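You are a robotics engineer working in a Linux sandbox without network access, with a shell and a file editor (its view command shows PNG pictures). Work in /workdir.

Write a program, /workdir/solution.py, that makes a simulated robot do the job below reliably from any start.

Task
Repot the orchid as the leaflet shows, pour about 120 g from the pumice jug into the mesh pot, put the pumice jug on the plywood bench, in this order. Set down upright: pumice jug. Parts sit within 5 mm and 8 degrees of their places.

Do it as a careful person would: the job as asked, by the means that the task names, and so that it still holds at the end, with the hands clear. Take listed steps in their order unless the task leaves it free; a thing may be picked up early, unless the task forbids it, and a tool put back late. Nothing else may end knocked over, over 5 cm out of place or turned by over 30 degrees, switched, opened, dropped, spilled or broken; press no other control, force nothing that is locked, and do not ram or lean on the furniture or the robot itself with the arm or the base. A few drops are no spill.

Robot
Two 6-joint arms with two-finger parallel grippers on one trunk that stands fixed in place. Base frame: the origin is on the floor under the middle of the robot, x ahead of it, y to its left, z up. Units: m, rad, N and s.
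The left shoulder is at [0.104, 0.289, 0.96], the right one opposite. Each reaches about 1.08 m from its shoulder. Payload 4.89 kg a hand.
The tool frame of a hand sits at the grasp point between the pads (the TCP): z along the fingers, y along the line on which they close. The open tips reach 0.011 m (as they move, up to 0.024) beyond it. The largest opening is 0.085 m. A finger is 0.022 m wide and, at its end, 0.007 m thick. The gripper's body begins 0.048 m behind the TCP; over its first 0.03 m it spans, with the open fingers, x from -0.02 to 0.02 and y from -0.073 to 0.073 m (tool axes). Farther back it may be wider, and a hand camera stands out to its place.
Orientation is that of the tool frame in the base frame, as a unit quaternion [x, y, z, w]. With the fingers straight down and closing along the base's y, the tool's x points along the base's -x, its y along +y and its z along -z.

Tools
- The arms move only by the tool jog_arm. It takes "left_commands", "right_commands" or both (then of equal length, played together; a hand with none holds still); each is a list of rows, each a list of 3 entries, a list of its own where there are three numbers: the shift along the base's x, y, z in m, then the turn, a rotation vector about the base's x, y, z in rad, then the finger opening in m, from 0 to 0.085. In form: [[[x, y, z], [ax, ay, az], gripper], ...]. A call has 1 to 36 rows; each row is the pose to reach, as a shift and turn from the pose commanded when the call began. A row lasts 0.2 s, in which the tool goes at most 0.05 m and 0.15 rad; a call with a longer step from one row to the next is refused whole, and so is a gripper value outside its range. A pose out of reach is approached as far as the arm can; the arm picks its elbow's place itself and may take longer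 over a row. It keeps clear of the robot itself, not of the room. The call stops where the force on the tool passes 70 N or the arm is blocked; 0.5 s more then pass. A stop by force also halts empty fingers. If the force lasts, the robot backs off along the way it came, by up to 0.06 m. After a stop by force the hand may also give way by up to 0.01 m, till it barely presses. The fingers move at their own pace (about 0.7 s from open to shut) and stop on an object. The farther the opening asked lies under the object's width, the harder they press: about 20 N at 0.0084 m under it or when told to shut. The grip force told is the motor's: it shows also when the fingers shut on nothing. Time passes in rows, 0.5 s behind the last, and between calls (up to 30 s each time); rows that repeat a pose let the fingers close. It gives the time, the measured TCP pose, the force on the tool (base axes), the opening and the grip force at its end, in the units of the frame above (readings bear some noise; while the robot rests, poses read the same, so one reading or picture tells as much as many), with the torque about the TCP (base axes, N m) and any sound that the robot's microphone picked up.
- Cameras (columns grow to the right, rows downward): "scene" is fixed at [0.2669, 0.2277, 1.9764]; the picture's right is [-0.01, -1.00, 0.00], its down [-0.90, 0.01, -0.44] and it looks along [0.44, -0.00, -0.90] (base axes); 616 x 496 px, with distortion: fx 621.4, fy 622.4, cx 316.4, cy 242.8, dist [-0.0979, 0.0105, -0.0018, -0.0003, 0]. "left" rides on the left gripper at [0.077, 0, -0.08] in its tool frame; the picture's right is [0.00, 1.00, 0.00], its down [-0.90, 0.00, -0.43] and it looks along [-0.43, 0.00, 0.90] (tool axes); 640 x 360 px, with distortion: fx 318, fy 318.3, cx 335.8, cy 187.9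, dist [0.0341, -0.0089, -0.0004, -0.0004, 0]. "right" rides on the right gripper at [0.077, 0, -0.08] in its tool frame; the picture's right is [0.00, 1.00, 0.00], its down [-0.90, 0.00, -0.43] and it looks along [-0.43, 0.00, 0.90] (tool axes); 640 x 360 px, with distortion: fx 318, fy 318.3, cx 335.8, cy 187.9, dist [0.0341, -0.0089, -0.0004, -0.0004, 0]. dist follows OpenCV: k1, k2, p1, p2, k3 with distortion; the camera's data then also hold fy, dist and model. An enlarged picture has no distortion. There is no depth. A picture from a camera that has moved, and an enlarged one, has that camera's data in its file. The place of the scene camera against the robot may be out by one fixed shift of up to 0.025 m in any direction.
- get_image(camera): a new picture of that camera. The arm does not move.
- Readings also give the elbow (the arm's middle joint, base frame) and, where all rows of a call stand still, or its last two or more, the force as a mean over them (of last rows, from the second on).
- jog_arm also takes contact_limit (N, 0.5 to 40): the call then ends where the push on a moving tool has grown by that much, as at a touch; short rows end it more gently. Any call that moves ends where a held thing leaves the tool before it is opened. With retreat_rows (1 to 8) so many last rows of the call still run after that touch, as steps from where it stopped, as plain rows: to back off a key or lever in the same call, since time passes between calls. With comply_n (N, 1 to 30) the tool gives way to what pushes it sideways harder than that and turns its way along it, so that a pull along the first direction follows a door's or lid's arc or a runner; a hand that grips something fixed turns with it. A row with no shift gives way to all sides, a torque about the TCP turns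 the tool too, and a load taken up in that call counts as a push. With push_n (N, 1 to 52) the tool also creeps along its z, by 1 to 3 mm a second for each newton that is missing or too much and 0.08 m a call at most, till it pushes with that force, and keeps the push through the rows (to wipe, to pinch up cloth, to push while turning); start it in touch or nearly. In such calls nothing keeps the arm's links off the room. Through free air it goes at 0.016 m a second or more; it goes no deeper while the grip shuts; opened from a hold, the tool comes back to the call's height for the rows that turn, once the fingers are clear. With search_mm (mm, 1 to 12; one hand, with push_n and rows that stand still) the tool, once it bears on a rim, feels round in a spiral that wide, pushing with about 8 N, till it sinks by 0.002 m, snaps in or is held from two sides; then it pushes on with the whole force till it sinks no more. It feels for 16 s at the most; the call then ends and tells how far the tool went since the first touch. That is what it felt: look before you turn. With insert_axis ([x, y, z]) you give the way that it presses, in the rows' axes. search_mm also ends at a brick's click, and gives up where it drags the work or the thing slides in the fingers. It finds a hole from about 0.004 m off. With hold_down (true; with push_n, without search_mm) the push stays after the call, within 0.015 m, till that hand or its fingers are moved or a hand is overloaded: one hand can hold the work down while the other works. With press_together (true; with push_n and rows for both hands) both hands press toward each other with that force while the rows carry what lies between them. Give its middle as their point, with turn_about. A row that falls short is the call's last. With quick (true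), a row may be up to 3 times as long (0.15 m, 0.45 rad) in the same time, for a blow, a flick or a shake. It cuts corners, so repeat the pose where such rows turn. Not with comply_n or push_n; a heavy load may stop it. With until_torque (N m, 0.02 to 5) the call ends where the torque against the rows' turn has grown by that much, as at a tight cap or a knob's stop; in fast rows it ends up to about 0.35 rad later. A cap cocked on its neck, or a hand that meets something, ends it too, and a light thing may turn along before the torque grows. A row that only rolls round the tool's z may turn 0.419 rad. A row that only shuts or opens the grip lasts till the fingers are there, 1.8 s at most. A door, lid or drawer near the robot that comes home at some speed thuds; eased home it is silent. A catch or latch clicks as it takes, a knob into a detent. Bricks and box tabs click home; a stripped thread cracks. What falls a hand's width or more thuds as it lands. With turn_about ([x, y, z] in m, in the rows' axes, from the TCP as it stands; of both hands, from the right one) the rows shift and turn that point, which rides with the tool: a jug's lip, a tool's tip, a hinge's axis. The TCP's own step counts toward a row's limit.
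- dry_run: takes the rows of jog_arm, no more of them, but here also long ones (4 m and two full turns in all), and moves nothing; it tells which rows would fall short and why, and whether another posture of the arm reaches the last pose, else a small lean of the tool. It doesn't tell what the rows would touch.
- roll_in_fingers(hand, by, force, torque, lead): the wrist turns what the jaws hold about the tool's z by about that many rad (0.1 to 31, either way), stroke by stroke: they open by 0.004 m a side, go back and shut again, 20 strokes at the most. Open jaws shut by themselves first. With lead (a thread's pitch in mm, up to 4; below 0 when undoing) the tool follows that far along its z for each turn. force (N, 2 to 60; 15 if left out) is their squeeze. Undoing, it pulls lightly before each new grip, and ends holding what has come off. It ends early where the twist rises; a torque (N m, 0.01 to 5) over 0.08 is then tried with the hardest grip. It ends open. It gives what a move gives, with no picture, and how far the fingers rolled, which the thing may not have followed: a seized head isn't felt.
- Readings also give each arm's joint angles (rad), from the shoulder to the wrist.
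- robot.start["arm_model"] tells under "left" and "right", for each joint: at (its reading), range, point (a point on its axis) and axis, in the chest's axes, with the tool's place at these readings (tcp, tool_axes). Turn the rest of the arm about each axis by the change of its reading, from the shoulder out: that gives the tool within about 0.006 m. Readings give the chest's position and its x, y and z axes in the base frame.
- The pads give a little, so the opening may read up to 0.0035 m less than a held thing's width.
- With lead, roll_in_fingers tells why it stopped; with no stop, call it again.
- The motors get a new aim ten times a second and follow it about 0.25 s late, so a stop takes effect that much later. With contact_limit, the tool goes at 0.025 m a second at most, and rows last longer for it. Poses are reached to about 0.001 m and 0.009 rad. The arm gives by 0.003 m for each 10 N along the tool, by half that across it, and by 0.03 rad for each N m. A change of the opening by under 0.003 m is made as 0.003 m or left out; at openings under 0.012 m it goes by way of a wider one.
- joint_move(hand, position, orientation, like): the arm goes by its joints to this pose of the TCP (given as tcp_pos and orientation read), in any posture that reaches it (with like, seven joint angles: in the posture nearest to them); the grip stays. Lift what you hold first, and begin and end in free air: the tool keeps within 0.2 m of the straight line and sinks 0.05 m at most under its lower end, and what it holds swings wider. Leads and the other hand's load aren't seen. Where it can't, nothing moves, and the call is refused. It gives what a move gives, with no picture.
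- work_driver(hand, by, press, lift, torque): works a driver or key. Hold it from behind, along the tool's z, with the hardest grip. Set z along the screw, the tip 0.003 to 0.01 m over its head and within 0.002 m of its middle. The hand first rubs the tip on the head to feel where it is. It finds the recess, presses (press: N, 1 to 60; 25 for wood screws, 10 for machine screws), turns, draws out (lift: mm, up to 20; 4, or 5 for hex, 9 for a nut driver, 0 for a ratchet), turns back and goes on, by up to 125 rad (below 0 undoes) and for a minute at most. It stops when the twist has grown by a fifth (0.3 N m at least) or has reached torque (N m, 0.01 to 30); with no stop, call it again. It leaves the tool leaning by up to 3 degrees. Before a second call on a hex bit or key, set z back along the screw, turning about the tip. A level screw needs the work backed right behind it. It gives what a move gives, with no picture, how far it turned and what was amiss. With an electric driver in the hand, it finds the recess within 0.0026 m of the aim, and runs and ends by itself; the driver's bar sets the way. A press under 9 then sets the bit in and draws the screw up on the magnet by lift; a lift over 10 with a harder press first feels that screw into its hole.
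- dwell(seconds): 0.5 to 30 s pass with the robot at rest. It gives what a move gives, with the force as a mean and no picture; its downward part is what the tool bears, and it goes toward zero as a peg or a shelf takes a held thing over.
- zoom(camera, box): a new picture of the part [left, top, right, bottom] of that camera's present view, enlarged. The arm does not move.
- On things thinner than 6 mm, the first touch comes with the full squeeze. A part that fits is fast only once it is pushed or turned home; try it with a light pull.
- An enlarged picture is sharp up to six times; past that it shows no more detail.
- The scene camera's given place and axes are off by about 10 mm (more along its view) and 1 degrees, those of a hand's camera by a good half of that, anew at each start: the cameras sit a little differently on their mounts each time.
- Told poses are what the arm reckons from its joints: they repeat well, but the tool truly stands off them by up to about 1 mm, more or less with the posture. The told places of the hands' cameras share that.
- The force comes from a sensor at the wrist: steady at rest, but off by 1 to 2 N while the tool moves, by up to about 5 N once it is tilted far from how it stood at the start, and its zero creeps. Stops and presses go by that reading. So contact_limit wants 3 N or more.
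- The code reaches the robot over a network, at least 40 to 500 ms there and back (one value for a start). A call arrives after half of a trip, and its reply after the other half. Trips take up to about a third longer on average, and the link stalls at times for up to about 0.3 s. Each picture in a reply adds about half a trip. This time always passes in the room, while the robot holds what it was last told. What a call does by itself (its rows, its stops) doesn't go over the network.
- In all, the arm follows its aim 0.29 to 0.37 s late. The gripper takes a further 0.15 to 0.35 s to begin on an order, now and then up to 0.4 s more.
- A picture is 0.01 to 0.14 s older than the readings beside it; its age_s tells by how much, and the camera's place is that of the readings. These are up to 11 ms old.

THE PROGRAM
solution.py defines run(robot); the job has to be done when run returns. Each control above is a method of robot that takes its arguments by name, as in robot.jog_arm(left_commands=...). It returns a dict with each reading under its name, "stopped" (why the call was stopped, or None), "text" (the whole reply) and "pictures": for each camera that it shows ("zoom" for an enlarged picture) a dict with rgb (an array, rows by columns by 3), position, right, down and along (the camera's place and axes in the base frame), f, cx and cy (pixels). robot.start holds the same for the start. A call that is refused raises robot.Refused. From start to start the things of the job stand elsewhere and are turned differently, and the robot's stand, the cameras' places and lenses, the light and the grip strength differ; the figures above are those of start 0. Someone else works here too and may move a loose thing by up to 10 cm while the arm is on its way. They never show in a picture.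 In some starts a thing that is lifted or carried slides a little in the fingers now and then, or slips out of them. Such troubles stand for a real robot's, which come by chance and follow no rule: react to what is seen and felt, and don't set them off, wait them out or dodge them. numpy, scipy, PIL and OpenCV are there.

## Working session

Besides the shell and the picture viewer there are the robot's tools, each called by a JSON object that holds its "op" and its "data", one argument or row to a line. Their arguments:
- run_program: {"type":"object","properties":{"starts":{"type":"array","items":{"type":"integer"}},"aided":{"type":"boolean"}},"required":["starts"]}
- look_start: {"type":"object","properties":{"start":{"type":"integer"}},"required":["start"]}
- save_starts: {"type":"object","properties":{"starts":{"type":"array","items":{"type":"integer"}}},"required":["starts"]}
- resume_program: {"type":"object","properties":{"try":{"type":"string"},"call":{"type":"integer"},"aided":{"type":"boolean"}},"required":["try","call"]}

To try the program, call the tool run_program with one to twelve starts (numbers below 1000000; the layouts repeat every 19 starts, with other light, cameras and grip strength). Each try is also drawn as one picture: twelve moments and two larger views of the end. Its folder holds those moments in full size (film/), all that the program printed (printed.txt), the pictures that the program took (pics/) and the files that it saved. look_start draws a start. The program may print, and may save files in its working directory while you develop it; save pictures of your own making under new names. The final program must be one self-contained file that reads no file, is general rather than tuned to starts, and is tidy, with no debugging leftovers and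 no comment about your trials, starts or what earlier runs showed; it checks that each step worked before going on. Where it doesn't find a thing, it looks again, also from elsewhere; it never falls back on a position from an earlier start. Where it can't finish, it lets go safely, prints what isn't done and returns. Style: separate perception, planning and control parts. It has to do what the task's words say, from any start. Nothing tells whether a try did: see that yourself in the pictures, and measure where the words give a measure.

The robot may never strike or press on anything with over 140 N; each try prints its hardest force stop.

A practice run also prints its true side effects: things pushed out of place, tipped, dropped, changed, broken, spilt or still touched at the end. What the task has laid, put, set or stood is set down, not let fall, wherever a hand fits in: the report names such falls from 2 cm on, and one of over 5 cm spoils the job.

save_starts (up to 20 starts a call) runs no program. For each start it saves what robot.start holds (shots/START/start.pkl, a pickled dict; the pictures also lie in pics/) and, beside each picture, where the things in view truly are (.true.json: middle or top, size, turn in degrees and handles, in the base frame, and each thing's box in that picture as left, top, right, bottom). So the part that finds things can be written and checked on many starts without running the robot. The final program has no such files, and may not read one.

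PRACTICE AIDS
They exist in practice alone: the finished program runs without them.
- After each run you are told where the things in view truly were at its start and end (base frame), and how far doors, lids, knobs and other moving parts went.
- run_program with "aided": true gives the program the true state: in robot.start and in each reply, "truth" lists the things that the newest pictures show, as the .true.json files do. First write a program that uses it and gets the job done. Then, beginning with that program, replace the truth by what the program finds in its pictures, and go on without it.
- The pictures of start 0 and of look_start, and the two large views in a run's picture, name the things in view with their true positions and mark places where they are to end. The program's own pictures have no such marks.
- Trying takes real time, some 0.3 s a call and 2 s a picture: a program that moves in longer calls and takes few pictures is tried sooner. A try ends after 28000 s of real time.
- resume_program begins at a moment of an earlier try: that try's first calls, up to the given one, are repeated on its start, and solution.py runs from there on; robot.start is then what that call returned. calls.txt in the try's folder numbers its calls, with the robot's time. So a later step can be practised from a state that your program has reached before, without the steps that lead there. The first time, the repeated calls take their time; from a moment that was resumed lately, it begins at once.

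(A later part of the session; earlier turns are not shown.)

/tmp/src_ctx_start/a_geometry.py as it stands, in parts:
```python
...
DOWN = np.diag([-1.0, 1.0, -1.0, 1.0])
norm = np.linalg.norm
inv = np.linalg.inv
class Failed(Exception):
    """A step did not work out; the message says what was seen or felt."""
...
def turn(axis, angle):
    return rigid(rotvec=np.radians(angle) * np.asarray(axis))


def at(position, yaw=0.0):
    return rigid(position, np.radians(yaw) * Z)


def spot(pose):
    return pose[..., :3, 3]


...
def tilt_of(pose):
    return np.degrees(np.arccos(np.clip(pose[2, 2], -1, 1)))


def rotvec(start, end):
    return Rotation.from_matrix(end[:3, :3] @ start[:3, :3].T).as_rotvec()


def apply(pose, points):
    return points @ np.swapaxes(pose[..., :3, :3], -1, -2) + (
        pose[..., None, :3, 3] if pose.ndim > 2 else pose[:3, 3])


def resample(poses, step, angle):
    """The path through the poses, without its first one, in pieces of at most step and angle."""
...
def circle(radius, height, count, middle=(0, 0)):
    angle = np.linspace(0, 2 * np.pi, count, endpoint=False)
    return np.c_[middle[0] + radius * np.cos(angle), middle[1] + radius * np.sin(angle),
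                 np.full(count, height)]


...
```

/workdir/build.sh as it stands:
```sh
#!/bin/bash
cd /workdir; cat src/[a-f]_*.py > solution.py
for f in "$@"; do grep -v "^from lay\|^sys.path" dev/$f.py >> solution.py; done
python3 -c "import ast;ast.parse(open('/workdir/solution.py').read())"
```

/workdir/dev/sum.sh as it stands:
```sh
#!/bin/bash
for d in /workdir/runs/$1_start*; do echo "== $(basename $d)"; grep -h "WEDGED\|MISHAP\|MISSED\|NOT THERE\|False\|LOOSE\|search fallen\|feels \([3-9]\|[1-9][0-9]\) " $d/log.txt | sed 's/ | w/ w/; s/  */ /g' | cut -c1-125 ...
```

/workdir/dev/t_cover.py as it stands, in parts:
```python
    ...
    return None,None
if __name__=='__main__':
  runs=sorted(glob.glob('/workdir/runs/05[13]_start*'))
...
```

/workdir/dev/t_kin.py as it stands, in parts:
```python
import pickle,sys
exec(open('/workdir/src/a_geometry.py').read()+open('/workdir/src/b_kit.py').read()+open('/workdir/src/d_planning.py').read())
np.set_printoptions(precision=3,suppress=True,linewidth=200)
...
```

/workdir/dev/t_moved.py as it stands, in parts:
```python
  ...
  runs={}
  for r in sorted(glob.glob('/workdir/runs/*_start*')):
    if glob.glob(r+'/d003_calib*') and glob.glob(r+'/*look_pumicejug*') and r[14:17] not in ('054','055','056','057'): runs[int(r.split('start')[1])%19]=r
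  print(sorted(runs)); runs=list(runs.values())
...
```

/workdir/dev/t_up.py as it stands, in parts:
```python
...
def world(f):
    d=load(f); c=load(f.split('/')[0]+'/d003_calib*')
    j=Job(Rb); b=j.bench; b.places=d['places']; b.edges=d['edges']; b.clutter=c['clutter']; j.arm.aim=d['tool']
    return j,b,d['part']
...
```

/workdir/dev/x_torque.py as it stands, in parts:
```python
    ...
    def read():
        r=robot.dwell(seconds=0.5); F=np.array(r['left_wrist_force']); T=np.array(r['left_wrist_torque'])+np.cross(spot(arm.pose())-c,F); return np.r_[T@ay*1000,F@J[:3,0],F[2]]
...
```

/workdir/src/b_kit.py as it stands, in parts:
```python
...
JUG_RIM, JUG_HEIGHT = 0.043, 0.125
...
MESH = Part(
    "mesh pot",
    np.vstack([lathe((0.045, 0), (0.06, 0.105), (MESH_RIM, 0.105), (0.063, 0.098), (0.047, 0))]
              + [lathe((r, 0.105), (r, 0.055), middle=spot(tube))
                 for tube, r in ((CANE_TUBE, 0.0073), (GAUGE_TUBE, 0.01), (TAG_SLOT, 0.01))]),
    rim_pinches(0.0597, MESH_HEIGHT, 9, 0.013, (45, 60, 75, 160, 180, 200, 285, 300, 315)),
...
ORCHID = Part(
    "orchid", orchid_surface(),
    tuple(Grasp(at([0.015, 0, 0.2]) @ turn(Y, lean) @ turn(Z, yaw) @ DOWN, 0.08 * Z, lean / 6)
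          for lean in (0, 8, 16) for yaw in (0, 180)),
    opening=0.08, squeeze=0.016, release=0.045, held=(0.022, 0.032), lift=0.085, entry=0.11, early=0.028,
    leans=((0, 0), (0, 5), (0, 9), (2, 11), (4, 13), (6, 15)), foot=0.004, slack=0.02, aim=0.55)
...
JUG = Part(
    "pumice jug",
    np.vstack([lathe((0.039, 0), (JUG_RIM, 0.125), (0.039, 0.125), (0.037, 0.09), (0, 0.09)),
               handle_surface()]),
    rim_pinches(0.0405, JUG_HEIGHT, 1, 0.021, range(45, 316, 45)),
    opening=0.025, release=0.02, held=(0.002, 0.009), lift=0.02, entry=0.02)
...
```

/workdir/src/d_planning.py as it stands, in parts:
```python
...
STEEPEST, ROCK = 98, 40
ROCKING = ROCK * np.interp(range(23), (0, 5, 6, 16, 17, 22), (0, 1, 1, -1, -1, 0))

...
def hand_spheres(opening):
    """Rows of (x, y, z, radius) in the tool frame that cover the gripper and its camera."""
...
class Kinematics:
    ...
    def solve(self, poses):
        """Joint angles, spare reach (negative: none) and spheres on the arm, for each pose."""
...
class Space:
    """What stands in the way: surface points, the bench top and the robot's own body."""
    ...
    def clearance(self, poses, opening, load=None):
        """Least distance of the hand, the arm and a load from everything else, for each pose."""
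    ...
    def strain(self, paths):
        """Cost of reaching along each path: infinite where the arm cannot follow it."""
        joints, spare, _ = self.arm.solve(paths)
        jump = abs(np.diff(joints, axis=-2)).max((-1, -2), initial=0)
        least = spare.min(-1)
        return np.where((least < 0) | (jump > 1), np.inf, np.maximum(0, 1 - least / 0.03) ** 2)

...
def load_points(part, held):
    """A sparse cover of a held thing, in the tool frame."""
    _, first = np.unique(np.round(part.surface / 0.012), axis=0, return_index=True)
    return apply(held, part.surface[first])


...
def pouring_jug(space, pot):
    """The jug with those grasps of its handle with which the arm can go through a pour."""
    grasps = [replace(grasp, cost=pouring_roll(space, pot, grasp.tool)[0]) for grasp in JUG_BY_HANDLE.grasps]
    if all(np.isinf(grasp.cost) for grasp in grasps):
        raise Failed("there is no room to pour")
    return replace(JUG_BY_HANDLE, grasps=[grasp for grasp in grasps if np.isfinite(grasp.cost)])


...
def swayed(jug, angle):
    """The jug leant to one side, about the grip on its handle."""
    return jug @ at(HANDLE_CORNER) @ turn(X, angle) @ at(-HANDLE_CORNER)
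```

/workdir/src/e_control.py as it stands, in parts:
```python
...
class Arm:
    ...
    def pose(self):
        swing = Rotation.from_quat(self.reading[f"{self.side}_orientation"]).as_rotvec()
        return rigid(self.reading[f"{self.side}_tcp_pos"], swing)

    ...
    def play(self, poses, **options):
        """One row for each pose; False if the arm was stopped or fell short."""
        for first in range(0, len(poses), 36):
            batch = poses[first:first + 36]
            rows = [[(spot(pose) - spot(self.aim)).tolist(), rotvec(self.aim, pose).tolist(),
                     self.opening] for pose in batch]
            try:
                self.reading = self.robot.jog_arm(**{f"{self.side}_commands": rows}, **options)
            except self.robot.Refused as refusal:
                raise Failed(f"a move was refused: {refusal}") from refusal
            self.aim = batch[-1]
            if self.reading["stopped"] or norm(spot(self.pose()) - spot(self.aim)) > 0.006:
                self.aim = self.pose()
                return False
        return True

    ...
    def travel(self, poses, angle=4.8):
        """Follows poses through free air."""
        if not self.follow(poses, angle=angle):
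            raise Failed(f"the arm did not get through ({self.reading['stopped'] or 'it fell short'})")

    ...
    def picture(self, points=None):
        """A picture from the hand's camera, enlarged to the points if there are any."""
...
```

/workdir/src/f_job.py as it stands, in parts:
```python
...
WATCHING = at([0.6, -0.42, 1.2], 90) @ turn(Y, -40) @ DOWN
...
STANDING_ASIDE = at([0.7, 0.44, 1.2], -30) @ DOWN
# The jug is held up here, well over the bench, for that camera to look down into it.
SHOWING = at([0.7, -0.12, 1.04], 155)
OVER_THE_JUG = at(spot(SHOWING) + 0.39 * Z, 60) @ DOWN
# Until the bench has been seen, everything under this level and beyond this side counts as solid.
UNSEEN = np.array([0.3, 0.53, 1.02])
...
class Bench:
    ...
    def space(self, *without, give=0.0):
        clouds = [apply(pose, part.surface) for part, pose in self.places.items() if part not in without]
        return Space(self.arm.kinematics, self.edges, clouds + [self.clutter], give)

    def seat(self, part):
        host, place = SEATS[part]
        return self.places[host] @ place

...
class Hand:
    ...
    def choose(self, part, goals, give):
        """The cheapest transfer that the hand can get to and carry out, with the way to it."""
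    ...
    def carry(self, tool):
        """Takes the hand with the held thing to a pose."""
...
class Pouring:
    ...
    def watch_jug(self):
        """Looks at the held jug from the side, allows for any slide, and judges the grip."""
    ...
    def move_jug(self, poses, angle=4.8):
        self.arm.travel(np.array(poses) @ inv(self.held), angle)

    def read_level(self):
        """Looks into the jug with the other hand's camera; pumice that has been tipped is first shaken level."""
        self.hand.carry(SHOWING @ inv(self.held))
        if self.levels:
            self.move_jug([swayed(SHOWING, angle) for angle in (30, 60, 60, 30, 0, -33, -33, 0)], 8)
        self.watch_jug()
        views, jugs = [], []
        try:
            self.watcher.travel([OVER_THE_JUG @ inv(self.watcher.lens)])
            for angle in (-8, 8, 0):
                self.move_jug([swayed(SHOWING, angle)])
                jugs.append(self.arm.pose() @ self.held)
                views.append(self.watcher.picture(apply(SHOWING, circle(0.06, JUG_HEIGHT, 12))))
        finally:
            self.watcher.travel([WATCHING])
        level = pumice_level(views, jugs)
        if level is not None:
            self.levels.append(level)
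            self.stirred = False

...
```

```bash
cd /workdir; dev/sum.sh 062; for s in 240 241 244; do echo == $s; grep -B2 -A4 "MISHAP" runs/062_start$s/log.txt | cut -c1-260 | sed 's/; the commanded pose is now the measured one//g' | head -20; done
```

```text
== 062_start240
 333 MISHAP the arm did not get through (it fell short) w 0.0269 [861.8 150.5 1088.8] yaw 88.9 tilt 174.8 None
 895 jug slid [11.1 5.9] swing 2.8 su 0.58 tilt 0.2 LOOSE
 954 MISHAP the arm did not get through (stopped in row 16 (left hand): the held thing left the tool; the commanded pose is n
 968 MISSED pumice jug [691.2 -159.8 739.9] yaw 157.7 tilt 0.0 su 0.07 0.09 0.05
 972 MISSED pumice jug [691.2 -159.8 739.9] yaw 157.7 tilt 0.0 su 0.11 0.12 0.04
0.0 T9 100.2 T2 99.5 T2 110.0 T1 113.6 T1 119.1 
== 062_start241
 267 look mesh pot [779.1 159.5 767.9] yaw -3.2 tilt 0.1 su 0.84 0.83 0.86 SEAT [-0.1 -1.1 -0.8] -3.2 0.8 False
 561 MISHAP the name tag is not in the hand w 0.0 [635.9 229.8 880.4] yaw -92.2 tilt 145.0 stopped in row 8 (left hand): the 
 650 MISHAP the arm did not get through (stopped in row 5 (left hand): the held thing left the tool; the commanded pose is no
0.0 T9 87.3 T3 97.4 T3 113.0 T1 118.8 
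== 062_start242
 268 look mesh pot [831.6 213.5 767.1] yaw -4.4 tilt 0.2 su 0.82 0.83 0.83 SEAT [ 1.3 1.6 -1.3] -4.4 1.21 False
 348 WEDGED? 0.027 0.0257 0.027
0.0 T9 82.0 T4 96.2 T3 115.1 
== 062_start243
 258 look mesh pot [828.7 261.2 768.0] yaw 2.8 tilt 0.1 su 0.81 0.82 0.81 SEAT [-1.9 -0.5 0.1] 2.8 0.85 False
 300 look mesh pot [828.9 261.9 768.0] yaw -1.3 tilt 0.1 su 0.80 0.81 0.81 SEAT [-1.7 0.2 0.1] -1.3 0.55 False
0.0 T9 98.6 T2 105.8 T2 114.3 T1 111.0 T1 121.3 
== 062_start244
 649 MISHAP the arm did not get through (stopped in row 8 (left hand): the held thing left the tool; the commanded pose is no
 662 MISSED pumice jug [581.2 -160.3 739.9] yaw 152.0 tilt 0.0 su 0.33 0.39 0.32
 668 MISSED pumice jug [581.2 -160.3 739.9] yaw 152.0 tilt 0.0 su 0.21 0.47 0.40
 722 MISSED pumice jug [616.5 -115.9 740.2] yaw -0.7 tilt 0.0 su 0.22 0.44 0.43
 776 MISSED pumice jug [583.6 -122.5 740.7] yaw -43.2 tilt 0.0 su 0.31 0.38 0.36
 776 MISHAP the pumice jug is not to be found w 0.0852 [564.8 -127.9 979.8] yaw -179.9 tilt 174.7 None
 780 MISSED pumice jug [581.2 -160.3 739.9] yaw 152.0 tilt 0.0 su 0.29 0.36 0.35
 785 MISSED pumice jug [581.2 -160.3 739.9] yaw 152.0 tilt 0.0 su 0.19 0.39 0.38
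 839 MISSED pumice jug [617.5 -114.7 740.3] yaw -1.0 tilt 0.0 su 0.22 0.28 0.46
 894 MISSED pumice jug [590.6 -125.0 740.4] yaw -44.1 tilt 0.0 su 0.33 0.39 0.44

== 062_start245
0.0 T9 83.8 T4 107.5 T2 108.9 T1 113.5 T1 117.4 
== 240
  314 look orchid [964.0 352.7 740.8] yaw -87.6 tilt 0.2 su 0.75
  329   took orchid w 0.0269 F 31.5 tool [918.8 340.0 1020.8] yaw 92.3 tilt 167.0
  333 MISHAP the arm did not get through (it fell short) | w 0.0269 [861.8 150.5 1088.8] yaw 88.9 tilt 174.8 None
  360 look orchid [951.4 326.3 740.4] yaw -91.8 tilt 0.3 su 0.75
  375   took orchid w 0.0269 F 29.2 tool [906.2 314.6 1020.4] yaw 88.2 tilt 167.0
  379   held orchid [-0.5  4.  -2.3] ang 1.5 su 0.67
  387   lowered orchid feels 2 [ 0.1 -0.7 -0.8] tilt 0
--
  933 look pumice jug [691.2 -159.8 739.9] yaw 157.7 tilt 0.0 su 0.82
  950   took pumice jug w 0.0109 F 31.6 tool [629.8 -133.8 864.8] yaw -22.7 tilt 80.3
  954 MISHAP the arm did not get through (stopped in row 16 (left hand): the held thing left the tool) | w 0.0 [684.7 24.6 974.1] yaw 179.1 tilt 104.4 stopped in row 16 (left hand): the held thing left the tool; the 
  968 MISSED pumice jug [691.2 -159.8 739.9] yaw 157.7 tilt 0.0 su 0.07 0.09 0.05
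  972 MISSED pumice jug [691.2 -159.8 739.9] yaw 157.7 tilt 0.0 su 0.11 0.12 0.04
 1008 search pumice jug [640.1 -14.6 740.8] yaw 64.2 tilt 0.0 su 0.48
 1021 look pumice jug [640.2 -13.7 740.2] yaw 152.2 tilt 0.0 su 0.78
== 241
  531 look gauge [757.1 120.6 832.7] yaw 0.0 tilt 0.1 su 0.87 0.87 0.84 0.70 SEAT [-0.  -0.4  0.4] 0.3 0.1 True
  543 look name tag [634.7 250.6 745.5] yaw 178.7 tilt 1.0 su 0.98
  561 MISHAP the name tag is not in the hand | w 0.0 [635.9 229.8 880.4] yaw -92.2 tilt 145.0 stopped in row 8 (left hand): the held thing left the tool
  578 look name tag [634.6 249.9 745.3] yaw 178.7 tilt 1.0 su 0.99
  596   took name tag w 0.002 F 21.9 tool [635.7 228.8 880.2] yaw -92.0 tilt 145.1
  607   lowered name tag feels 2 [-0.4  0.2 -1.2] tilt 0
  622 look name tag [759.8 201.9 840.2] yaw 119.1 tilt 1.0 su 0.86 0.82 0.95 0.72 SEAT [-2.3 -2.9 -1.9] 1.3 0.76 True
  628 look pumice jug [598.4 -142.9 740.3] yaw -13.1 tilt 0.0 su 0.84
  649   took pumice jug w 0.0048 F 25.3 tool [633.4 -121.4 888.4] yaw -58.2 tilt 179.0
  650 MISHAP the arm did not get through (stopped in row 5 (left hand): the held thing left the tool) | w 0.0 [636.9 -129.9 919.0] yaw -69.2 tilt 179.1 stopped in row 5 (left hand): the held thing left the tool; the 
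  665 look pumice jug [616.9 -132.5 740.1] yaw -11.2 tilt 0.0 su 0.77
  685   took pumice jug w 0.0048 F 26.2 tool [650.9 -109.6 887.8] yaw -56.1 tilt 179.0
  701   lowered pumice jug feels 2 [ 0.1 -0.1  0.3] tilt 0
  713 look pumice jug [604.6 -161.3 740.2] yaw 153.2 tilt 0.0 su 0.81
== 244
  629 look pumice jug [581.2 -160.3 739.9] yaw 152.0 tilt 0.0 su 0.84
  647   took pumice jug w 0.0108 F 43.7 tool [523.2 -128.9 866.4] yaw 152.5 tilt 99.8
  649 MISHAP the arm did not get through (stopped in row 8 (left hand): the held thing left the tool) | w 0.0 [590.5 -107.4 1023.4] yaw 154.1 tilt 100.1 stopped in row 8 (left hand): the held thing left the tool; the
  662 MISSED pumice jug [581.2 -160.3 739.9] yaw 152.0 tilt 0.0 su 0.33 0.39 0.32
  668 MISSED pumice jug [581.2 -160.3 739.9] yaw 152.0 tilt 0.0 su 0.21 0.47 0.40
  706 search pumice jug [616.5 -115.9 740.2] yaw -0.7 tilt 0.0 su 0.18
  722 MISSED pumice jug [616.5 -115.9 740.2] yaw -0.7 tilt 0.0 su 0.22 0.44 0.43
  760 search pumice jug [583.6 -122.5 740.7] yaw -43.2 tilt 0.0 su 0.18
  776 MISSED pumice jug [583.6 -122.5 740.7] yaw -43.2 tilt 0.0 su 0.31 0.38 0.36
  776 MISHAP the pumice jug is not to be found | w 0.0852 [564.8 -127.9 979.8] yaw -179.9 tilt 174.7 None
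  780 MISSED pumice jug [581.2 -160.3 739.9] yaw 152.0 tilt 0.0 su 0.29 0.36 0.35
  785 MISSED pumice jug [581.2 -160.3 739.9] yaw 152.0 tilt 0.0 su 0.19 0.39 0.38
  823 search pumice jug [617.5 -114.7 740.3] yaw -1.0 tilt 0.0 su 0.17
  839 MISSED pumice jug [617.5 -114.7 740.3] yaw -1.0 tilt 0.0 su 0.22 0.28 0.46
  877 search pumice jug [590.6 -125.0 740.4] yaw -44.1 tilt 0.0 su 0.17
  894 MISSED pumice jug [590.6 -125.0 740.4] yaw -44.1 tilt 0.0 su 0.33 0.39 0.44
  894 MISHAP the pumice jug is not to be found | w 0.0852 [571.0 -130.9 979.1] yaw -180.0 tilt 174.7 None
  898 MISSED pumice jug [581.2 -160.3 739.9] yaw 152.0 tilt 0.0 su 0.33 0.39 0.39
  903 MISSED pumice jug [581.2 -160.3 739.9] yaw 152.0 tilt 0.0 su 0.24 0.42 0.36
  941 search pumice jug [616.8 -115.3 740.1] yaw -1.6 tilt 0.0 su 0.19
```

```bash
cd /workdir && awk '$2>325 && $2<345' runs/062_start240/calls.txt; cat dev/resume.py | head -20; cat > solution.py <<'EOF'
def run(robot):
    print(robot.start["text"][:900])
    r=robot.dwell(seconds=1.0); print(r["left_tcp_pos"],r["left_orientation"],r["left_joint angles"])
    r=robot.jog_arm(left_commands=[[[0,0,0],[0,0,0],0.016]]*3); print(r["left_tcp_pos"],r["stopped"])
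EOF
```

```text
99 325.8 s jog_arm
100 329.3 s jog_arm
101 333.0 s jog_arm
102 337.3 s jog_arm
103 339.3 s jog_arm
104 341.2 s jog_arm
105 342.5 s jog_arm

def shot(robot,name,P,half,cam='scene'):
    c=robot.get_image(camera=cam)['pictures'][cam]
    d=np.array(P)-c['position']; z=d@c['along']; x=c['cx']+c['f']*(d@c['right'])/z; y=c['cy']+c['f']*(d@c['down'])/z
    H,W=c['rgb'].shape[:2]; hh=min(max(half*c['f']/z,H/12),H/2); hw=hh*W/H; x=np.clip(x,hw,W-hw); y=np.clip(y,hh,H-hh)
    cv2.imwrite(name+'.png',robot.zoom(camera=cam,box=[int(x-hw),int(y-hh),int(x+hw),int(y+hh)])['pictures']['zoom']['rgb'][...,::-1])
def resumed(robot):
    if 'arm_model' not in robot.start: robot.start['arm_model']=ARM_MODEL
    job=Job(robot)
    if robot.start['left_finger_force']>5: job.arm.opening=0.0
    else: job.arm.opening=min(0.085,robot.start['left_grip_width'])
    return job
def look_pose(P, eye, up):
    al=np.array(P,float)-eye; al/=np.linalg.norm(al); dn=-np.array(up,float); dn-=al*(dn@al); dn/=np.linalg.norm(dn); rt=np.cross(dn,al)
    a=np.radians(25.6); M=np.column_stack([[0,1,0],[-np.cos(a),0,-np.sin(a)],[-np.sin(a),0,np.cos(a)]])
    T=np.eye(4); T[:3,:3]=np.column_stack([rt,dn,al])@M.T; T[:3,3]=np.array(eye)-T[:3,:3]@[0.077,0,-0.08]; return T
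ARM_MODEL={'left': {'at': [0.01257, 0.13736, 0.0, 1.43169, 1.56853, 1.57045, 0.01292], 'range': [[-2.96706, 2.96706], [-1.65806, 1.95477], [0.0, 0.0], [0.03491, 2.86234], [-1.15192, 4.76475], [-2.96706, 2.96706], [-3.05433, 3.05433]], 'point': [[0.06, 0.42, 0.0], [0.0583, 0.282, 0.0], [0.0583, 0.282, 0.0], [0.1181, 0.4123, 0.421], [0.51, 0.4074, 0.4217], [0.5085, 0.2804, 0.4217], [0.6084, 0.2791, 0.3216]], 'axis': [[0.0, 0.0, -1.0], [0.0125, 0.9999, 0.0], [0.0, 0.0, 0.0], [0.0125, 0.9999, 0.0], [-0.0125, -0.9999, 0.0], [0.9999, -0.0125, -0.0005], [0.0006, 0.0004, 1.0]], 'slides': [False, False, False, False, False, False, False], 'tcp': [0.6083, 0.279, 0.1796], 'tool_axes': [[-1.0, -0.0004, 0.0006], [-0.0004, 1.0, -0.0004], [-0.0006, -0.0004, -1.0]]}, 'right': {'at': [0.16877, 0.00925, 0.0, 1.39853, 1.40813, 1.57149, 0.17017], 'range': [[-2.96706, 2.96706], [-1.65806, 1.95477], [0.0, 0.0], [0.03491, 2.86234], [-1.15192, 4.76475], [-2.96706, 2.96706], [-3.05433, 3.05433]], 'point': [[0.06, -0.42, 0.0], [0.0368, -0.284, 0.0], [0.0368, -0.284, 0.0], [0.0627, -0.4124, 0.425], [0.444, -0.3474, 0.4885], [0.4227, -0.2222, 0.4885], [0.5213, -0.2055, 0.3886]], 'axis': [[0.0, 0.0, 1.0], [-0.168, 0.9858, 0.0], [0.0, 0.0, 0.0], [-0.168, 0.9858, 0.0], [0.168, -0.9858, 0.0], [-0.9858, -0.168, -0.0003], [0.0004, -0.0007, -1.0]], 'slides': [False, False, False, False, False, False, False], 'tcp': [0.5214, -0.2056, 0.2465], 'tool_axes': [[-1.0, 0.0014, -0.0004], [0.0014, 1.0, -0.0007], [0.0004, -0.0007, -1.0]]}}
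```

{"op": "resume_program", "data": {
  "try": "062_start240",
  "call": 101
}}

```text
start 240: the program ran to its end; ended at 336 s after 2 calls; force stops 0; side effects: rp orchid is still touched; picture: runs/063_start240/film.png
truly, at the start (base frame, m): pot riser middle [0.701, 0.029, 0.75], turned -34.0 degrees; mesh pot middle [0.856, -0.013, 0.793], turned -172.0 degrees; air cone middle [0.791, 0.28, 0.764], turned 96.0 degrees; potbound orchid middle [0.964, 0.358, 0.869], turned -88.0 degrees; green cane middle [0.738, 0.349, 0.846], turned -90.0 degrees; water level gauge middle [0.735, 0.301, 0.791], turned -90.0 degrees; yellow name tag middle [0.736, 0.251, 0.791], turned -90.0 degrees; pumice jug middle [0.722, -0.144, 0.803], turned -85.0 degrees; plywood bench top [0.96, -0.179, 0.74], turned -90.0 degrees
truly, at the end (base frame, m): pot riser middle [0.88, 0.16, 0.758], turned -30.0 degrees; mesh pot middle [0.879, 0.156, 0.825], turned -91.0 degrees; air cone middle [0.879, 0.157, 0.8], turned 49.0 degrees; potbound orchid middle [0.869, 0.16, 0.995], turned -100.0 degrees; green cane middle [0.738, 0.349, 0.846], turned -90.0 degrees; water level gauge middle [0.735, 0.301, 0.791], turned -90.0 degrees; yellow name tag middle [0.736, 0.251, 0.791], turned -90.0 degrees; pumice jug middle [0.722, -0.144, 0.803], turned -85.0 degrees; plywood bench top [0.96, -0.179, 0.74], turned -90.0 degrees; glazed cover pot middle [0.88, 0.161, 0.798], turned -90.0 degrees; outgrown clear pot middle [0.963, 0.345, 0.776], turned -90.0 degrees; leaflet middle [1.168, 0.042, 0.873], turned -83.0 degrees; blue riser middle [0.75, -0.358, 0.799], turned -90.0 degrees; yellow riser middle [0.75, -0.41, 0.792], turned -90.0 degrees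; green riser middle [0.75, -0.306, 0.807], turned -90.0 degrees
time: 333.0
left_tcp_pos: [0.8618, 0.1505, 1.0889]
left_orientation: [0.713, 0.7, 0.021, 0.04]
left_wrist_force: [-0.7, 1.3, 11.0]
left_wrist_torque: [-0.09, -0.03, -0.01]
left_grip_width: 0.0269
left_finger_force: 31.4
left_joint angles: [0.161, 0.904, 0.0, 0.414, 1.407, 1.557, -1.428]
left_elbow: [0.389, 0.3601, 1.223]
right_tcp_pos: [0.5998, -0.42, 1.2012]
right_orientation: [0.665, -0.664, -0.242, -0.241]
right_wrist_force: [0.2, 0.4, 2.1]
right_wrist_torque: [-0.19, -0.01, -0.04]
right_grip_width: 0.0852
right_finger_force: 0.1
right_joint angles: [-0.52, 0.152, 0.0, 1.304, 1.059, 0.981, -2.213]
right_elbow: [0.1188, -0.4461, 1.3799]
left joints allow a turn about the tool's z of: [1.571, -4.363]
chest position: [-0.0002, 0.0001, 0.9599]
chest axes: [[1.0, 0.0, 0.0003], [0.0, 1.0, 0.0], [-0.0003, 0.0, 1.0]]
[0.8618, 0.1504, 1.0888] [0.713, 0.7, 0.021, 0.04] [0.161, 0.904, 0.0, 0.414, 1.407, 1.557, -1.428]
[0.8615, 0.1507, 1.0878] None
```

```bash
cd /workdir && cat > solution.py <<'EOF'
def run(robot):
    def show(r): print(r["stopped"],'|',[l for l in r["text"].split("\n") if not l.startswith(("left_","right_","chest","time"))],r["left_tcp_pos"])
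    r=robot.jog_arm(left_commands=[[[0.02*k,0,0],[0,0,0],0.085] for k in range(1,30)]); show(r)
    r=robot.jog_arm(left_commands=[[[-0.02*k,0,0],[0,0,0],0.085] for k in range(1,6)]); show(r)
EOF
```

```text
(no output)
```

{"op": "run_program", "data": {
  "starts": [0],
  "aided": true
}}

```text
start 0: the program ran to its end; ended at 6 s after 2 calls; force stops 0; side effects: none; picture: runs/064_start0/film.png
truly, at the start (base frame, m): pot riser middle [0.803, 0.106, 0.75], turned -85.0 degrees; mesh pot middle [1.034, -0.022, 0.793], turned -64.0 degrees; air cone middle [0.72, 0.225, 0.764], turned -78.0 degrees; potbound orchid middle [0.818, 0.441, 0.869], turned -89.0 degrees; green cane middle [0.738, 0.448, 0.846], turned -90.0 degrees; water level gauge middle [0.735, 0.401, 0.791], turned -90.0 degrees; yellow name tag middle [0.736, 0.351, 0.791], turned -90.0 degrees; pumice jug middle [0.76, -0.043, 0.803], turned 111.0 degrees; plywood bench top [0.96, -0.079, 0.74], turned -90.0 degrees
truly, at the end (base frame, m): pot riser middle [0.803, 0.106, 0.75], turned -85.0 degrees; mesh pot middle [1.034, -0.022, 0.793], turned -64.0 degrees; air cone middle [0.72, 0.225, 0.764], turned -78.0 degrees; potbound orchid middle [0.818, 0.441, 0.869], turned -89.0 degrees; green cane middle [0.738, 0.448, 0.846], turned -90.0 degrees; water level gauge middle [0.735, 0.401, 0.791], turned -90.0 degrees; yellow name tag middle [0.736, 0.351, 0.791], turned -90.0 degrees; pumice jug middle [0.76, -0.043, 0.803], turned 111.0 degrees; plywood bench top [0.96, -0.079, 0.74], turned -90.0 degrees; outgrown clear pot middle [0.818, 0.437, 0.776], turned -89.0 degrees
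None | ['left hand out of reach, approached as far as the arm can: row 15 (row 15: joint 3 at its end (1 is at the shoulder); short by 0.016 m and 0.0 rad)', "left joints allow a turn about the tool's z of: [2.793, -3.142]"] [0.8288, 0.4403, 1.205]
None | ["left joints allow a turn about the tool's z of: [2.793, -3.142]"] [0.7284, 0.4401, 1.205]
```

```bash
cd /workdir && python - <<'EOF'
p='src/e_control.py'; s=open(p).read()
s=s.replace("""                self.aim = self.pose()
                return False
""","""                if self.reading["stopped"] or norm(self.reading[f"{self.side}_wrist_force"]) < 8:
                    self.aim = self.pose()      # otherwise the arm has only given way, and its aim stands
                return False
""")
open(p,'w').write(s)
p='src/b_kit.py'; s=open(p).read()
s=s.replace("lift=0.085, entry=0.11, early=0.028","lift=0.105, entry=0.135, early=0.028")
open(p,'w').write(s)
EOF
cd dev; cat > t_orc.py <<'EOF'
from t_cover import *
runs={}
for r in sorted(glob.glob('/workdir/runs/*_start*')):
    if glob.glob(r+'/d003_calib*') and glob.glob(r+'/*look_pumicejug*') and r[14:17] not in ('054','055','056','057'): runs[int(r.split('start')[1])%19]=r
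if __name__=='__main__':
  for k,r in sorted(runs.items()):
    j,b,part=world(sorted(glob.glob(r+'/*look_orchid*'))[0][14:]); out=[]
    for lift,entry in ((0.085,0.11),(0.105,0.135)):
        c=j.hand.choose(replace(ORCHID,lift=lift,entry=entry),[(b.seat(ORCHID),0)],0)
        if c: p=c[0]; out.append(np.array([tilt_of(T@p.held) for T in (p.lift[0],p.lift[-1],p.entry[0],p.entry[-1])]+[180-tilt_of(inv(p.held))]))
        else: out.append('X')
    print(k,spot(b.places[ORCHID])*1000,*out)
EOF
python t_orc.py
```

```text
0 [817.5 437.1 741.1] [0.1 0.1 5.  0.  0. ] [0.1 0.1 5.  0.  0. ]
1 [741.2 494.3 739.7] [0.2 0.2 0.  0.  0. ] [0.2 0.2 0.  0.  0. ]
2 [735.3 392.2 742.2] [2.3 2.3 0.  0.  0. ] [2.3 2.3 0.  0.  0. ]
3 [732.4 376.9 741.4] [0.6 0.6 0.  0.  0. ] [0.6 0.6 0.  0.  0. ]
4 [765.  490.7 740.4] [0.4 0.4 0.  0.  0. ] [0.4 0.4 0.  0.  0. ]
5 [737.6 336.7 740.4] [0.5 0.5 0.  0.  0. ] [0.5 0.5 0.  0.  0. ]
6 [900.8 391.5 740.1] [0.2 0.2 5.  0.  0. ] [0.2 0.2 9.  0.  0. ]
7 [730.7 368.1 740.2] [0.2 0.2 0.3 0.3 0. ] [0.2 0.2 0.3 0.3 0. ]
8 [763.9 454.  740.6] [1.1 1.1 0.3 0.3 0. ] [1.1 1.1 0.3 0.3 0. ]
9 [722.5 368.9 740.5] [0.3 0.3 0.3 0.3 0. ] [0.3 0.3 0.3 0.3 0. ]
10 [718.8 416.7 740.8] [0.6 0.6 0.2 0.2 0. ] [0.6 0.6 0.2 0.2 0. ]
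11 [731.  388.9 740.3] [0.6 0.6 0.  0.  0. ] [0.6 0.6 0.  0.  0. ]
12 [964.  352.7 740.8] [ 4.1 13.1  5.   0.   0. ] [ 4.1 13.1  9.   0.   0. ]
13 [836.2 349.7 740.6] [0.1 0.1 0.1 0.1 0. ] [0.1 0.1 0.1 0.1 0. ]
14 [846.9 400.8 741.4] [0.2 0.2 0.2 0.2 0. ] [0.2 0.2 0.2 0.2 0. ]
15 [831.7 497.3 740.5] [0.5 0.5 0.1 0.1 0. ] [0.5 0.5 0.1 0.1 0. ]
16 [726.3 386.6 741.3] [0.1 0.1 0.2 0.2 0. ] [0.1 0.1 0.2 0.2 0. ]
17 [702.1 369.9 740.2] [0.3 0.3 0.  0.  0. ] [0.3 0.3 0.  0.  0. ]
18 [831.9 372.8 740.2] [0.2 0.2 5.  0.  0. ] [0.2 0.2 9.  0.  0. ]
```

```bash
cd /workdir && python - <<'EOF'
p='src/d_planning.py'; s=open(p).read()
s=s.replace("""ROCKING = ROCK""","""SHAKING = np.array([30, 60, 60, 30, 0, -33, -33, 0])
ROCKING = ROCK""")
s+='''

def shaking(space, station, held):
    """Poses that shake the jug level and end upright; they are over its place, as low as there is room for."""
    for rise, shift, side in product((0.03, 0.05, 0.08, 0.12, 0.2), (0, 0.03, 0.06, -0.03), (1, -1)):
        jugs = np.array([swayed(at([0, shift, rise]) @ station, side * angle) for angle in SHAKING])
        tools = jugs @ inv(held)
        if np.isfinite(space.strain(tools)) and space.clearance(tools, 0.012, load_points(JUG, held)).min() > 0.012:
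            return jugs
    raise Failed("there is no room to look into the jug")
'''
open(p,'w').write(s)
EOF
cd dev; cat > t_show.py <<'EOF'
from t_orc import *
for k,r in sorted(runs.items()):
    f=[x for x in sorted(glob.glob(r+'/*near_pumicejug*'))][-1]
    j,b,part=world(f[14:]); sp=b.space(JUG); jug=pouring_jug(sp,b.places[MESH]); c=j.hand.choose(jug,[(b.places[JUG],0)],0)
    if not c: print(k,'no'); continue
    held=c[0].held; S=shaking(sp,b.places[JUG],held); show=S[-1]
    over=at(spot(show)+0.39*Z,60)@DOWN@inv(j.watcher.lens); way=np.array(resample([WATCHING,over],0.03,5))
    rs=Space(j.watcher.kinematics,b.edges,[sp.tree.data]); 
    R=np.concatenate([j.watcher.kinematics.solve(way)[2],apply(way,hand_spheres(0.085)[:,:3])],1).reshape(-1,3)
    T=show@inv(held); Lp=np.vstack([j.arm.kinematics.solve(T)[2],apply(T,hand_spheres(0.012)[-10:,:3])])
    print(k,fmt(b.places[JUG]),'show',(spot(show)-spot(b.places[JUG]))*1000,'side',np.sign(rotvec(show,S[0])@show[:3,0]),'tooltilt',round(tilt_of(T)),'R strain',rs.strain(way).round(2),'clear',(rs.clearance(way,0.085).min()*1000).round(),'arms',round(cKDTree(R).query(Lp)[0].min()*1000))
EOF
python t_show.py
```

```text
0 [700.4 -60.5 739.9] yaw 162.7 tilt 0.0 show [ 0.  0. 30.] side 1.0 tooltilt 85 R strain 0.0 clear 30.0 arms 189
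1 [623.9 -57.9 739.6] yaw 159.1 tilt 0.0 show [ 0.  0. 30.] side 1.0 tooltilt 95 R strain 0.0 clear 30.0 arms 173
2 [593.3 -160.5 737.9] yaw 152.0 tilt 0.0 show [ 0.  0. 30.] side 1.0 tooltilt 90 R strain 0.0 clear 30.0 arms 186
3 [583.3 -159.0 740.4] yaw 151.6 tilt 0.0 show [ 0.  0. 30.] side 1.0 tooltilt 95 R strain 0.0 clear 30.0 arms 178
4 [607.3 -60.6 740.2] yaw 161.4 tilt 0.0 show [ 0.  0. 30.] side 1.0 tooltilt 100 R strain 0.0 clear 30.0 arms 163
5 [604.8 -157.7 738.4] yaw 151.3 tilt 0.0 show [ 0.  0. 30.] side 1.0 tooltilt 90 R strain 0.0 clear 30.0 arms 186
6 [708.1 -162.5 739.6] yaw 161.3 tilt 0.0 show [ 0.  0. 30.] side 1.0 tooltilt 80 R strain 0.0 clear 30.0 arms 199
7 [558.4 -67.7 739.3] yaw 139.0 tilt 0.0 show [ 0.  0. 30.] side 1.0 tooltilt 105 R strain 0.0 clear 30.0 arms 154
8 [513.2 -107.6 739.2] yaw 133.5 tilt 0.0 show [ 0.  0. 30.] side 1.0 tooltilt 105 R strain 0.0 clear 30.0 arms 151
9 [559.4 -98.7 739.6] yaw 133.7 tilt 0.0 show [ 0.  0. 30.] side 1.0 tooltilt 105 R strain 0.0 clear 30.0 arms 151
10 [605.1 -110.5 740.1] yaw 136.3 tilt 0.0 show [ 0.  0. 30.] side 1.0 tooltilt 95 R strain 0.0 clear 30.0 arms 170Traceback (most recent call last):
  File "/workdir/dev/t_show.py", line 6, in <module>
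    held=c[0].held; S=shaking(sp,b.places[JUG],held); show=S[-1]
                      ~~~~~~~^^^^^^^^^^^^^^^^^^^^^^^
  File "sol", line 1254, in shaking
sol.Failed: there is no room to look into the jug
```

```bash
cd /workdir/dev; cat > t_show2.py <<'EOF'
from t_orc import *
for k in (11,12,13,16,17):
    r=runs[k]; f=[x for x in sorted(glob.glob(r+'/*near_pumicejug*'))][-1]
    j,b,part=world(f[14:]); sp=b.space(JUG); jug=pouring_jug(sp,b.places[MESH]); c=j.hand.choose(jug,[(b.places[JUG],0)],0)
    held=c[0].held; st=b.places[JUG]; print(k,fmt(st),tilt_of(st@inv(held)),b.edges*1000)
    for rise,side in product((0.03,0.12),(1,-1)):
        jugs = np.array([swayed(at([0, 0, rise]) @ st, side * angle) for angle in SHAKING]); T=jugs@inv(held)
        q,spare,_=sp.arm.solve(T)
        print('  ',rise,side,sp.strain(T),'spare',spare*1000,'clear',sp.clearance(T,0.012,load_points(JUG,held))*1000,'jump',abs(np.diff(q,axis=0)).max(0))
EOF
python t_show2.py
```

```text
11 [637.1 -142.6 738.7] yaw 177.1 tilt 0.0 95.0 [516.  532.  739.1]
   0.03 1 0.0 spare [73.8 81.7 81.7 73.8 62.9 50.6 50.6 62.9] clear [ 19.2  30.   30.   19.2  23.2 -25.2 -25.2  23.2] jump [0.  0.  0.  0.1 0.1 0.6]
   0.03 -1 0.0 spare [51.7 43.1 43.1 51.7 62.9 74.8 74.8 62.9] clear [-21.8 -30.7 -30.7 -21.8  23.2  20.1  20.1  23.2] jump [0.  0.  0.1 0.  0.1 0.6]
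   0.12 1 0.0 spare [73.8 81.7 81.7 73.8 62.9 50.6 50.6 62.9] clear [ 30.   30.   30.   30.   23.2 -25.2 -25.2  23.2] jump [0.  0.  0.  0.1 0.1 0.6]
   0.12 -1 0.0 spare [51.7 43.1 43.1 51.7 62.9 74.8 74.8 62.9] clear [-21.8 -30.7 -30.7 -21.8  23.2  30.   30.   23.2] jump [0.  0.  0.  0.  0.1 0.6]
12 [688.9 -161.5 739.5] yaw 174.4 tilt 0.0 80.00000000000001 [600.  532.  739.7]
   0.03 1 0.0 spare [63.9 46.1 46.1 63.9 80.8 79.2 79.2 80.8] clear [19.3 20.5 20.5 19.3 20.7  9.2  9.2 20.7] jump [0.  0.  0.1 0.1 0.1 0.6]
   0.03 -1 0.0 spare [78.9 86.8 86.8 78.9 80.8 61.8 61.8 80.8] clear [ 9.3 16.8 16.8  9.3 20.7 20.2 20.2 20.7] jump [0.  0.1 0.1 0.1 0.1 0.6]
   0.12 1 0.0 spare [63.9 46.1 46.1 63.9 86.6 94.7 94.7 86.6] clear [29.1 26.  26.  29.1 20.7  9.2  9.2 20.7] jump [0.  0.  0.1 0.1 0.1 0.6]
   0.12 -1 0.0 spare [ 94.2 104.3 104.3  94.2  86.6  61.8  61.8  86.6] clear [ 9.3 17.1 17.1  9.3 20.7 28.6 28.6 20.7] jump [0.  0.1 0.1 0.1 0.1 0.6]
13 [604.6 -161.3 740.2] yaw 153.2 tilt 0.0 85.0 [516.  532.  740.7]
   0.03 1 0.0 spare [47.6 56.3 56.3 47.6 42.6 42.7 42.7 42.6] clear [19.  30.  30.  19.  25.5 19.9 19.9 25.5] jump [0.  0.  0.  0.  0.1 0.6]
   0.03 -1 0.0 spare [42.5 47.2 47.2 42.5 42.6 48.3 48.3 42.6] clear [19.  29.4 29.4 19.  25.5 19.9 19.9 25.5] jump [0.  0.  0.  0.  0.1 0.6]
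   0.12 1 0.0 spare [69.2 78.6 78.6 69.2 64.2 65.  65.  64.2] clear [30. 30. 30. 30. 30. 30. 30. 30.] jump [0.  0.  0.  0.  0.1 0.6]
   0.12 -1 0.0 spare [64.6 70.4 70.4 64.6 64.2 70.  70.  64.2] clear [30. 30. 30. 30. 30. 30. 30. 30.] jump [0.  0.  0.  0.  0.1 0.6]
16 [581.2 -160.3 739.9] yaw 152.0 tilt 0.0 100.00000000000001 [468.  532.  740.4]
   0.03 1 0.0 spare [81.7 63.4 63.4 81.7 93.2 93.8 93.8 93.2] clear [19.  21.6 21.6 19.  25.5 19.9 19.9 25.5] jump [0.  0.  0.1 0.1 0.1 0.6]
   0.03 -1 0.0 spare [94.4 84.2 84.2 94.4 93.2 80.1 80.1 93.2] clear [19.  18.1 18.1 19.  25.5 19.9 19.9 25.5] jump [0.  0.  0.1 0.1 0.1 0.6]
   0.12 1 0.0 spare [111.6  91.7  91.7 111.6 123.2 122.2 122.2 123.2] clear [30. 30. 30. 30. 30. 30. 30. 30.] jump [0.  0.  0.  0.1 0.1 0.6]
   0.12 -1 0.0 spare [122.9 110.4 110.4 122.9 123.2 109.9 109.9 123.2] clear [30.  18.1 18.1 30.  30.  30.  30.  30. ] jump [0.  0.1 0.1 0.1 0.1 0.6]
17 [581.6 -159.1 739.5] yaw 150.4 tilt 0.0 95.0 [468.  532.  739.8]
   0.03 1 0.0 spare [64.2 55.3 55.3 64.2 69.5 69.4 69.4 69.5] clear [19.2 14.7 14.7 19.2 25.7 20.1 20.1 25.7] jump [0.  0.  0.  0.  0.1 0.6]
   0.03 -1 0.0 spare [69.7 64.6 64.6 69.7 69.5 63.4 63.4 69.5] clear [19.2 22.8 22.8 19.2 25.7 20.1 20.1 25.7] jump [0.  0.  0.  0.  0.1 0.6]
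   0.12 1 0.0 spare [91.7 82.1 82.1 91.7 97.1 96.3 96.3 97.1] clear [30. 30. 30. 30. 30. 30. 30. 30.] jump [0.  0.  0.  0.  0.1 0.6]
   0.12 -1 0.0 spare [96.7 90.4 90.4 96.7 97.1 90.9 90.9 97.1] clear [30. 30. 30. 30. 30. 30. 30. 30.] jump [0.  0.  0.  0.  0.1 0.6]
```

```bash
cd /workdir && python - <<'EOF'
p='src/d_planning.py'; s=open(p).read()
s=s[:s.index("def shaking(")]+'''def shaking(space, station, held):
    """Poses that shake the jug level and end upright; they are over its place, as low as there is room for."""
    for rise in (0.03, 0.05, 0.08, 0.12, 0.2):
        jugs = np.array([[swayed(at([0, shift, rise]) @ station @ turn(Z, change), side * angle) for angle in SHAKING]
                         for shift, change, side in product((0, 0.03, 0.06), (0, -15, 15, -30), (1, -1))])
        tools = jugs @ inv(held)
        room = space.clearance(tools, 0.012, load_points(JUG, held)).min(-1) * np.isfinite(space.strain(tools))
        if room.max() > 0.012:
            return jugs[np.minimum(room, 0.018).argmax()]
    raise Failed("there is no room to look into the jug")
'''
open(p,'w').write(s)
p='src/f_job.py'; s=open(p).read()
a=s.index("# The jug is held up here"); b=s.index("# Until the bench has been seen")
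s=s[:a]+"""# To look down into the jug, that camera goes here, counted from the jug's foot.
OVER_THE_JUG = at(0.39 * Z, 60) @ DOWN
"""+s[b:]
a=s.index("        self.hand.carry(SHOWING @ inv(self.held))"); b=s.index("        finally:\n            self.watcher.travel([WATCHING])")
s=s[:a]+'''        shake = shaking(self.bench.space(JUG), self.bench.places[JUG], self.held)
        shown = shake[-1]
        self.hand.carry(shown @ inv(self.held))
        if self.levels:
            self.move_jug(shake, 8)
        self.watch_jug()
        views, jugs = [], []
        try:
            self.watcher.travel([at(spot(shown)) @ OVER_THE_JUG @ inv(self.watcher.lens)])
            for angle in (-8, 8, 0):
                self.move_jug([swayed(shown, angle)])
                jugs.append(self.arm.pose() @ self.held)
                views.append(self.watcher.picture(apply(shown, circle(0.06, JUG_HEIGHT, 12))))
'''+s[b:]
open(p,'w').write(s)
EOF
cd dev; python t_show.py; cd ..; ./build.sh trace
```

```text
0 [700.4 -60.5 739.9] yaw 162.7 tilt 0.0 show [ 0.  0. 30.] side 1.0 tooltilt 85 R strain 0.0 clear 30.0 arms 189
1 [623.9 -57.9 739.6] yaw 159.1 tilt 0.0 show [ 0.  0. 30.] side -1.0 tooltilt 95 R strain 0.0 clear 30.0 arms 173
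2 [593.3 -160.5 737.9] yaw 152.0 tilt 0.0 show [ 0.  0. 30.] side 1.0 tooltilt 90 R strain 0.0 clear 30.0 arms 186
3 [583.3 -159.0 740.4] yaw 151.6 tilt 0.0 show [ 0.  0. 30.] side -1.0 tooltilt 95 R strain 0.0 clear 30.0 arms 178
4 [607.3 -60.6 740.2] yaw 161.4 tilt 0.0 show [ 0.  0. 30.] side 1.0 tooltilt 100 R strain 0.0 clear 30.0 arms 163
5 [604.8 -157.7 738.4] yaw 151.3 tilt 0.0 show [ 0.  0. 30.] side 1.0 tooltilt 90 R strain 0.0 clear 30.0 arms 186
6 [708.1 -162.5 739.6] yaw 161.3 tilt 0.0 show [ 0.  0. 30.] side 1.0 tooltilt 80 R strain 0.0 clear 30.0 arms 199
7 [558.4 -67.7 739.3] yaw 139.0 tilt 0.0 show [ 0.  0. 30.] side -1.0 tooltilt 105 R strain 0.0 clear 30.0 arms 154
8 [513.2 -107.6 739.2] yaw 133.5 tilt 0.0 show [ 0.  0. 30.] side 1.0 tooltilt 105 R strain 0.0 clear 30.0 arms 151
9 [559.4 -98.7 739.6] yaw 133.7 tilt 0.0 show [ 0.  0. 30.] side -1.0 tooltilt 105 R strain 0.0 clear 30.0 arms 151
10 [605.1 -110.5 740.1] yaw 136.3 tilt 0.0 show [ 0.  0. 30.] side 1.0 tooltilt 95 R strain 0.0 clear 30.0 arms 170
11 [637.1 -142.6 738.7] yaw 177.1 tilt 0.0 show [ 0.  0. 30.] side 1.0 tooltilt 95 R strain 0.0 clear 30.0 arms 171
12 [688.9 -161.5 739.5] yaw 174.4 tilt 0.0 show [ 0.  0. 30.] side 1.0 tooltilt 80 R strain 0.0 clear 30.0 arms 200
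13 [604.6 -161.3 740.2] yaw 153.2 tilt 0.0 show [ 0.  0. 30.] side 1.0 tooltilt 85 R strain 0.0 clear 30.0 arms 194
14 [653.2 -109.6 739.4] yaw 159.5 tilt 0.0 show [ 0.  0. 30.] side 1.0 tooltilt 85 R strain 0.0 clear 30.0 arms 191
15 [653.1 -58.9 740.0] yaw 149.9 tilt 0.0 show [ 0.  0. 30.] side 1.0 tooltilt 95 R strain 0.0 clear 30.0 arms 179
16 [581.2 -160.3 739.9] yaw 152.0 tilt 0.0 show [ 0.  0. 30.] side 1.0 tooltilt 100 R strain 0.0 clear 30.0 arms 169
17 [581.6 -159.1 739.5] yaw 150.4 tilt 0.0 show [ 0.  0. 30.] side -1.0 tooltilt 95 R strain 0.0 clear 30.0 arms 179
18 [701.3 -160.9 739.1] yaw 157.9 tilt 0.0 show [ 0.  0. 30.] side 1.0 tooltilt 75 R strain 0.0 clear 30.0 arms 210
```

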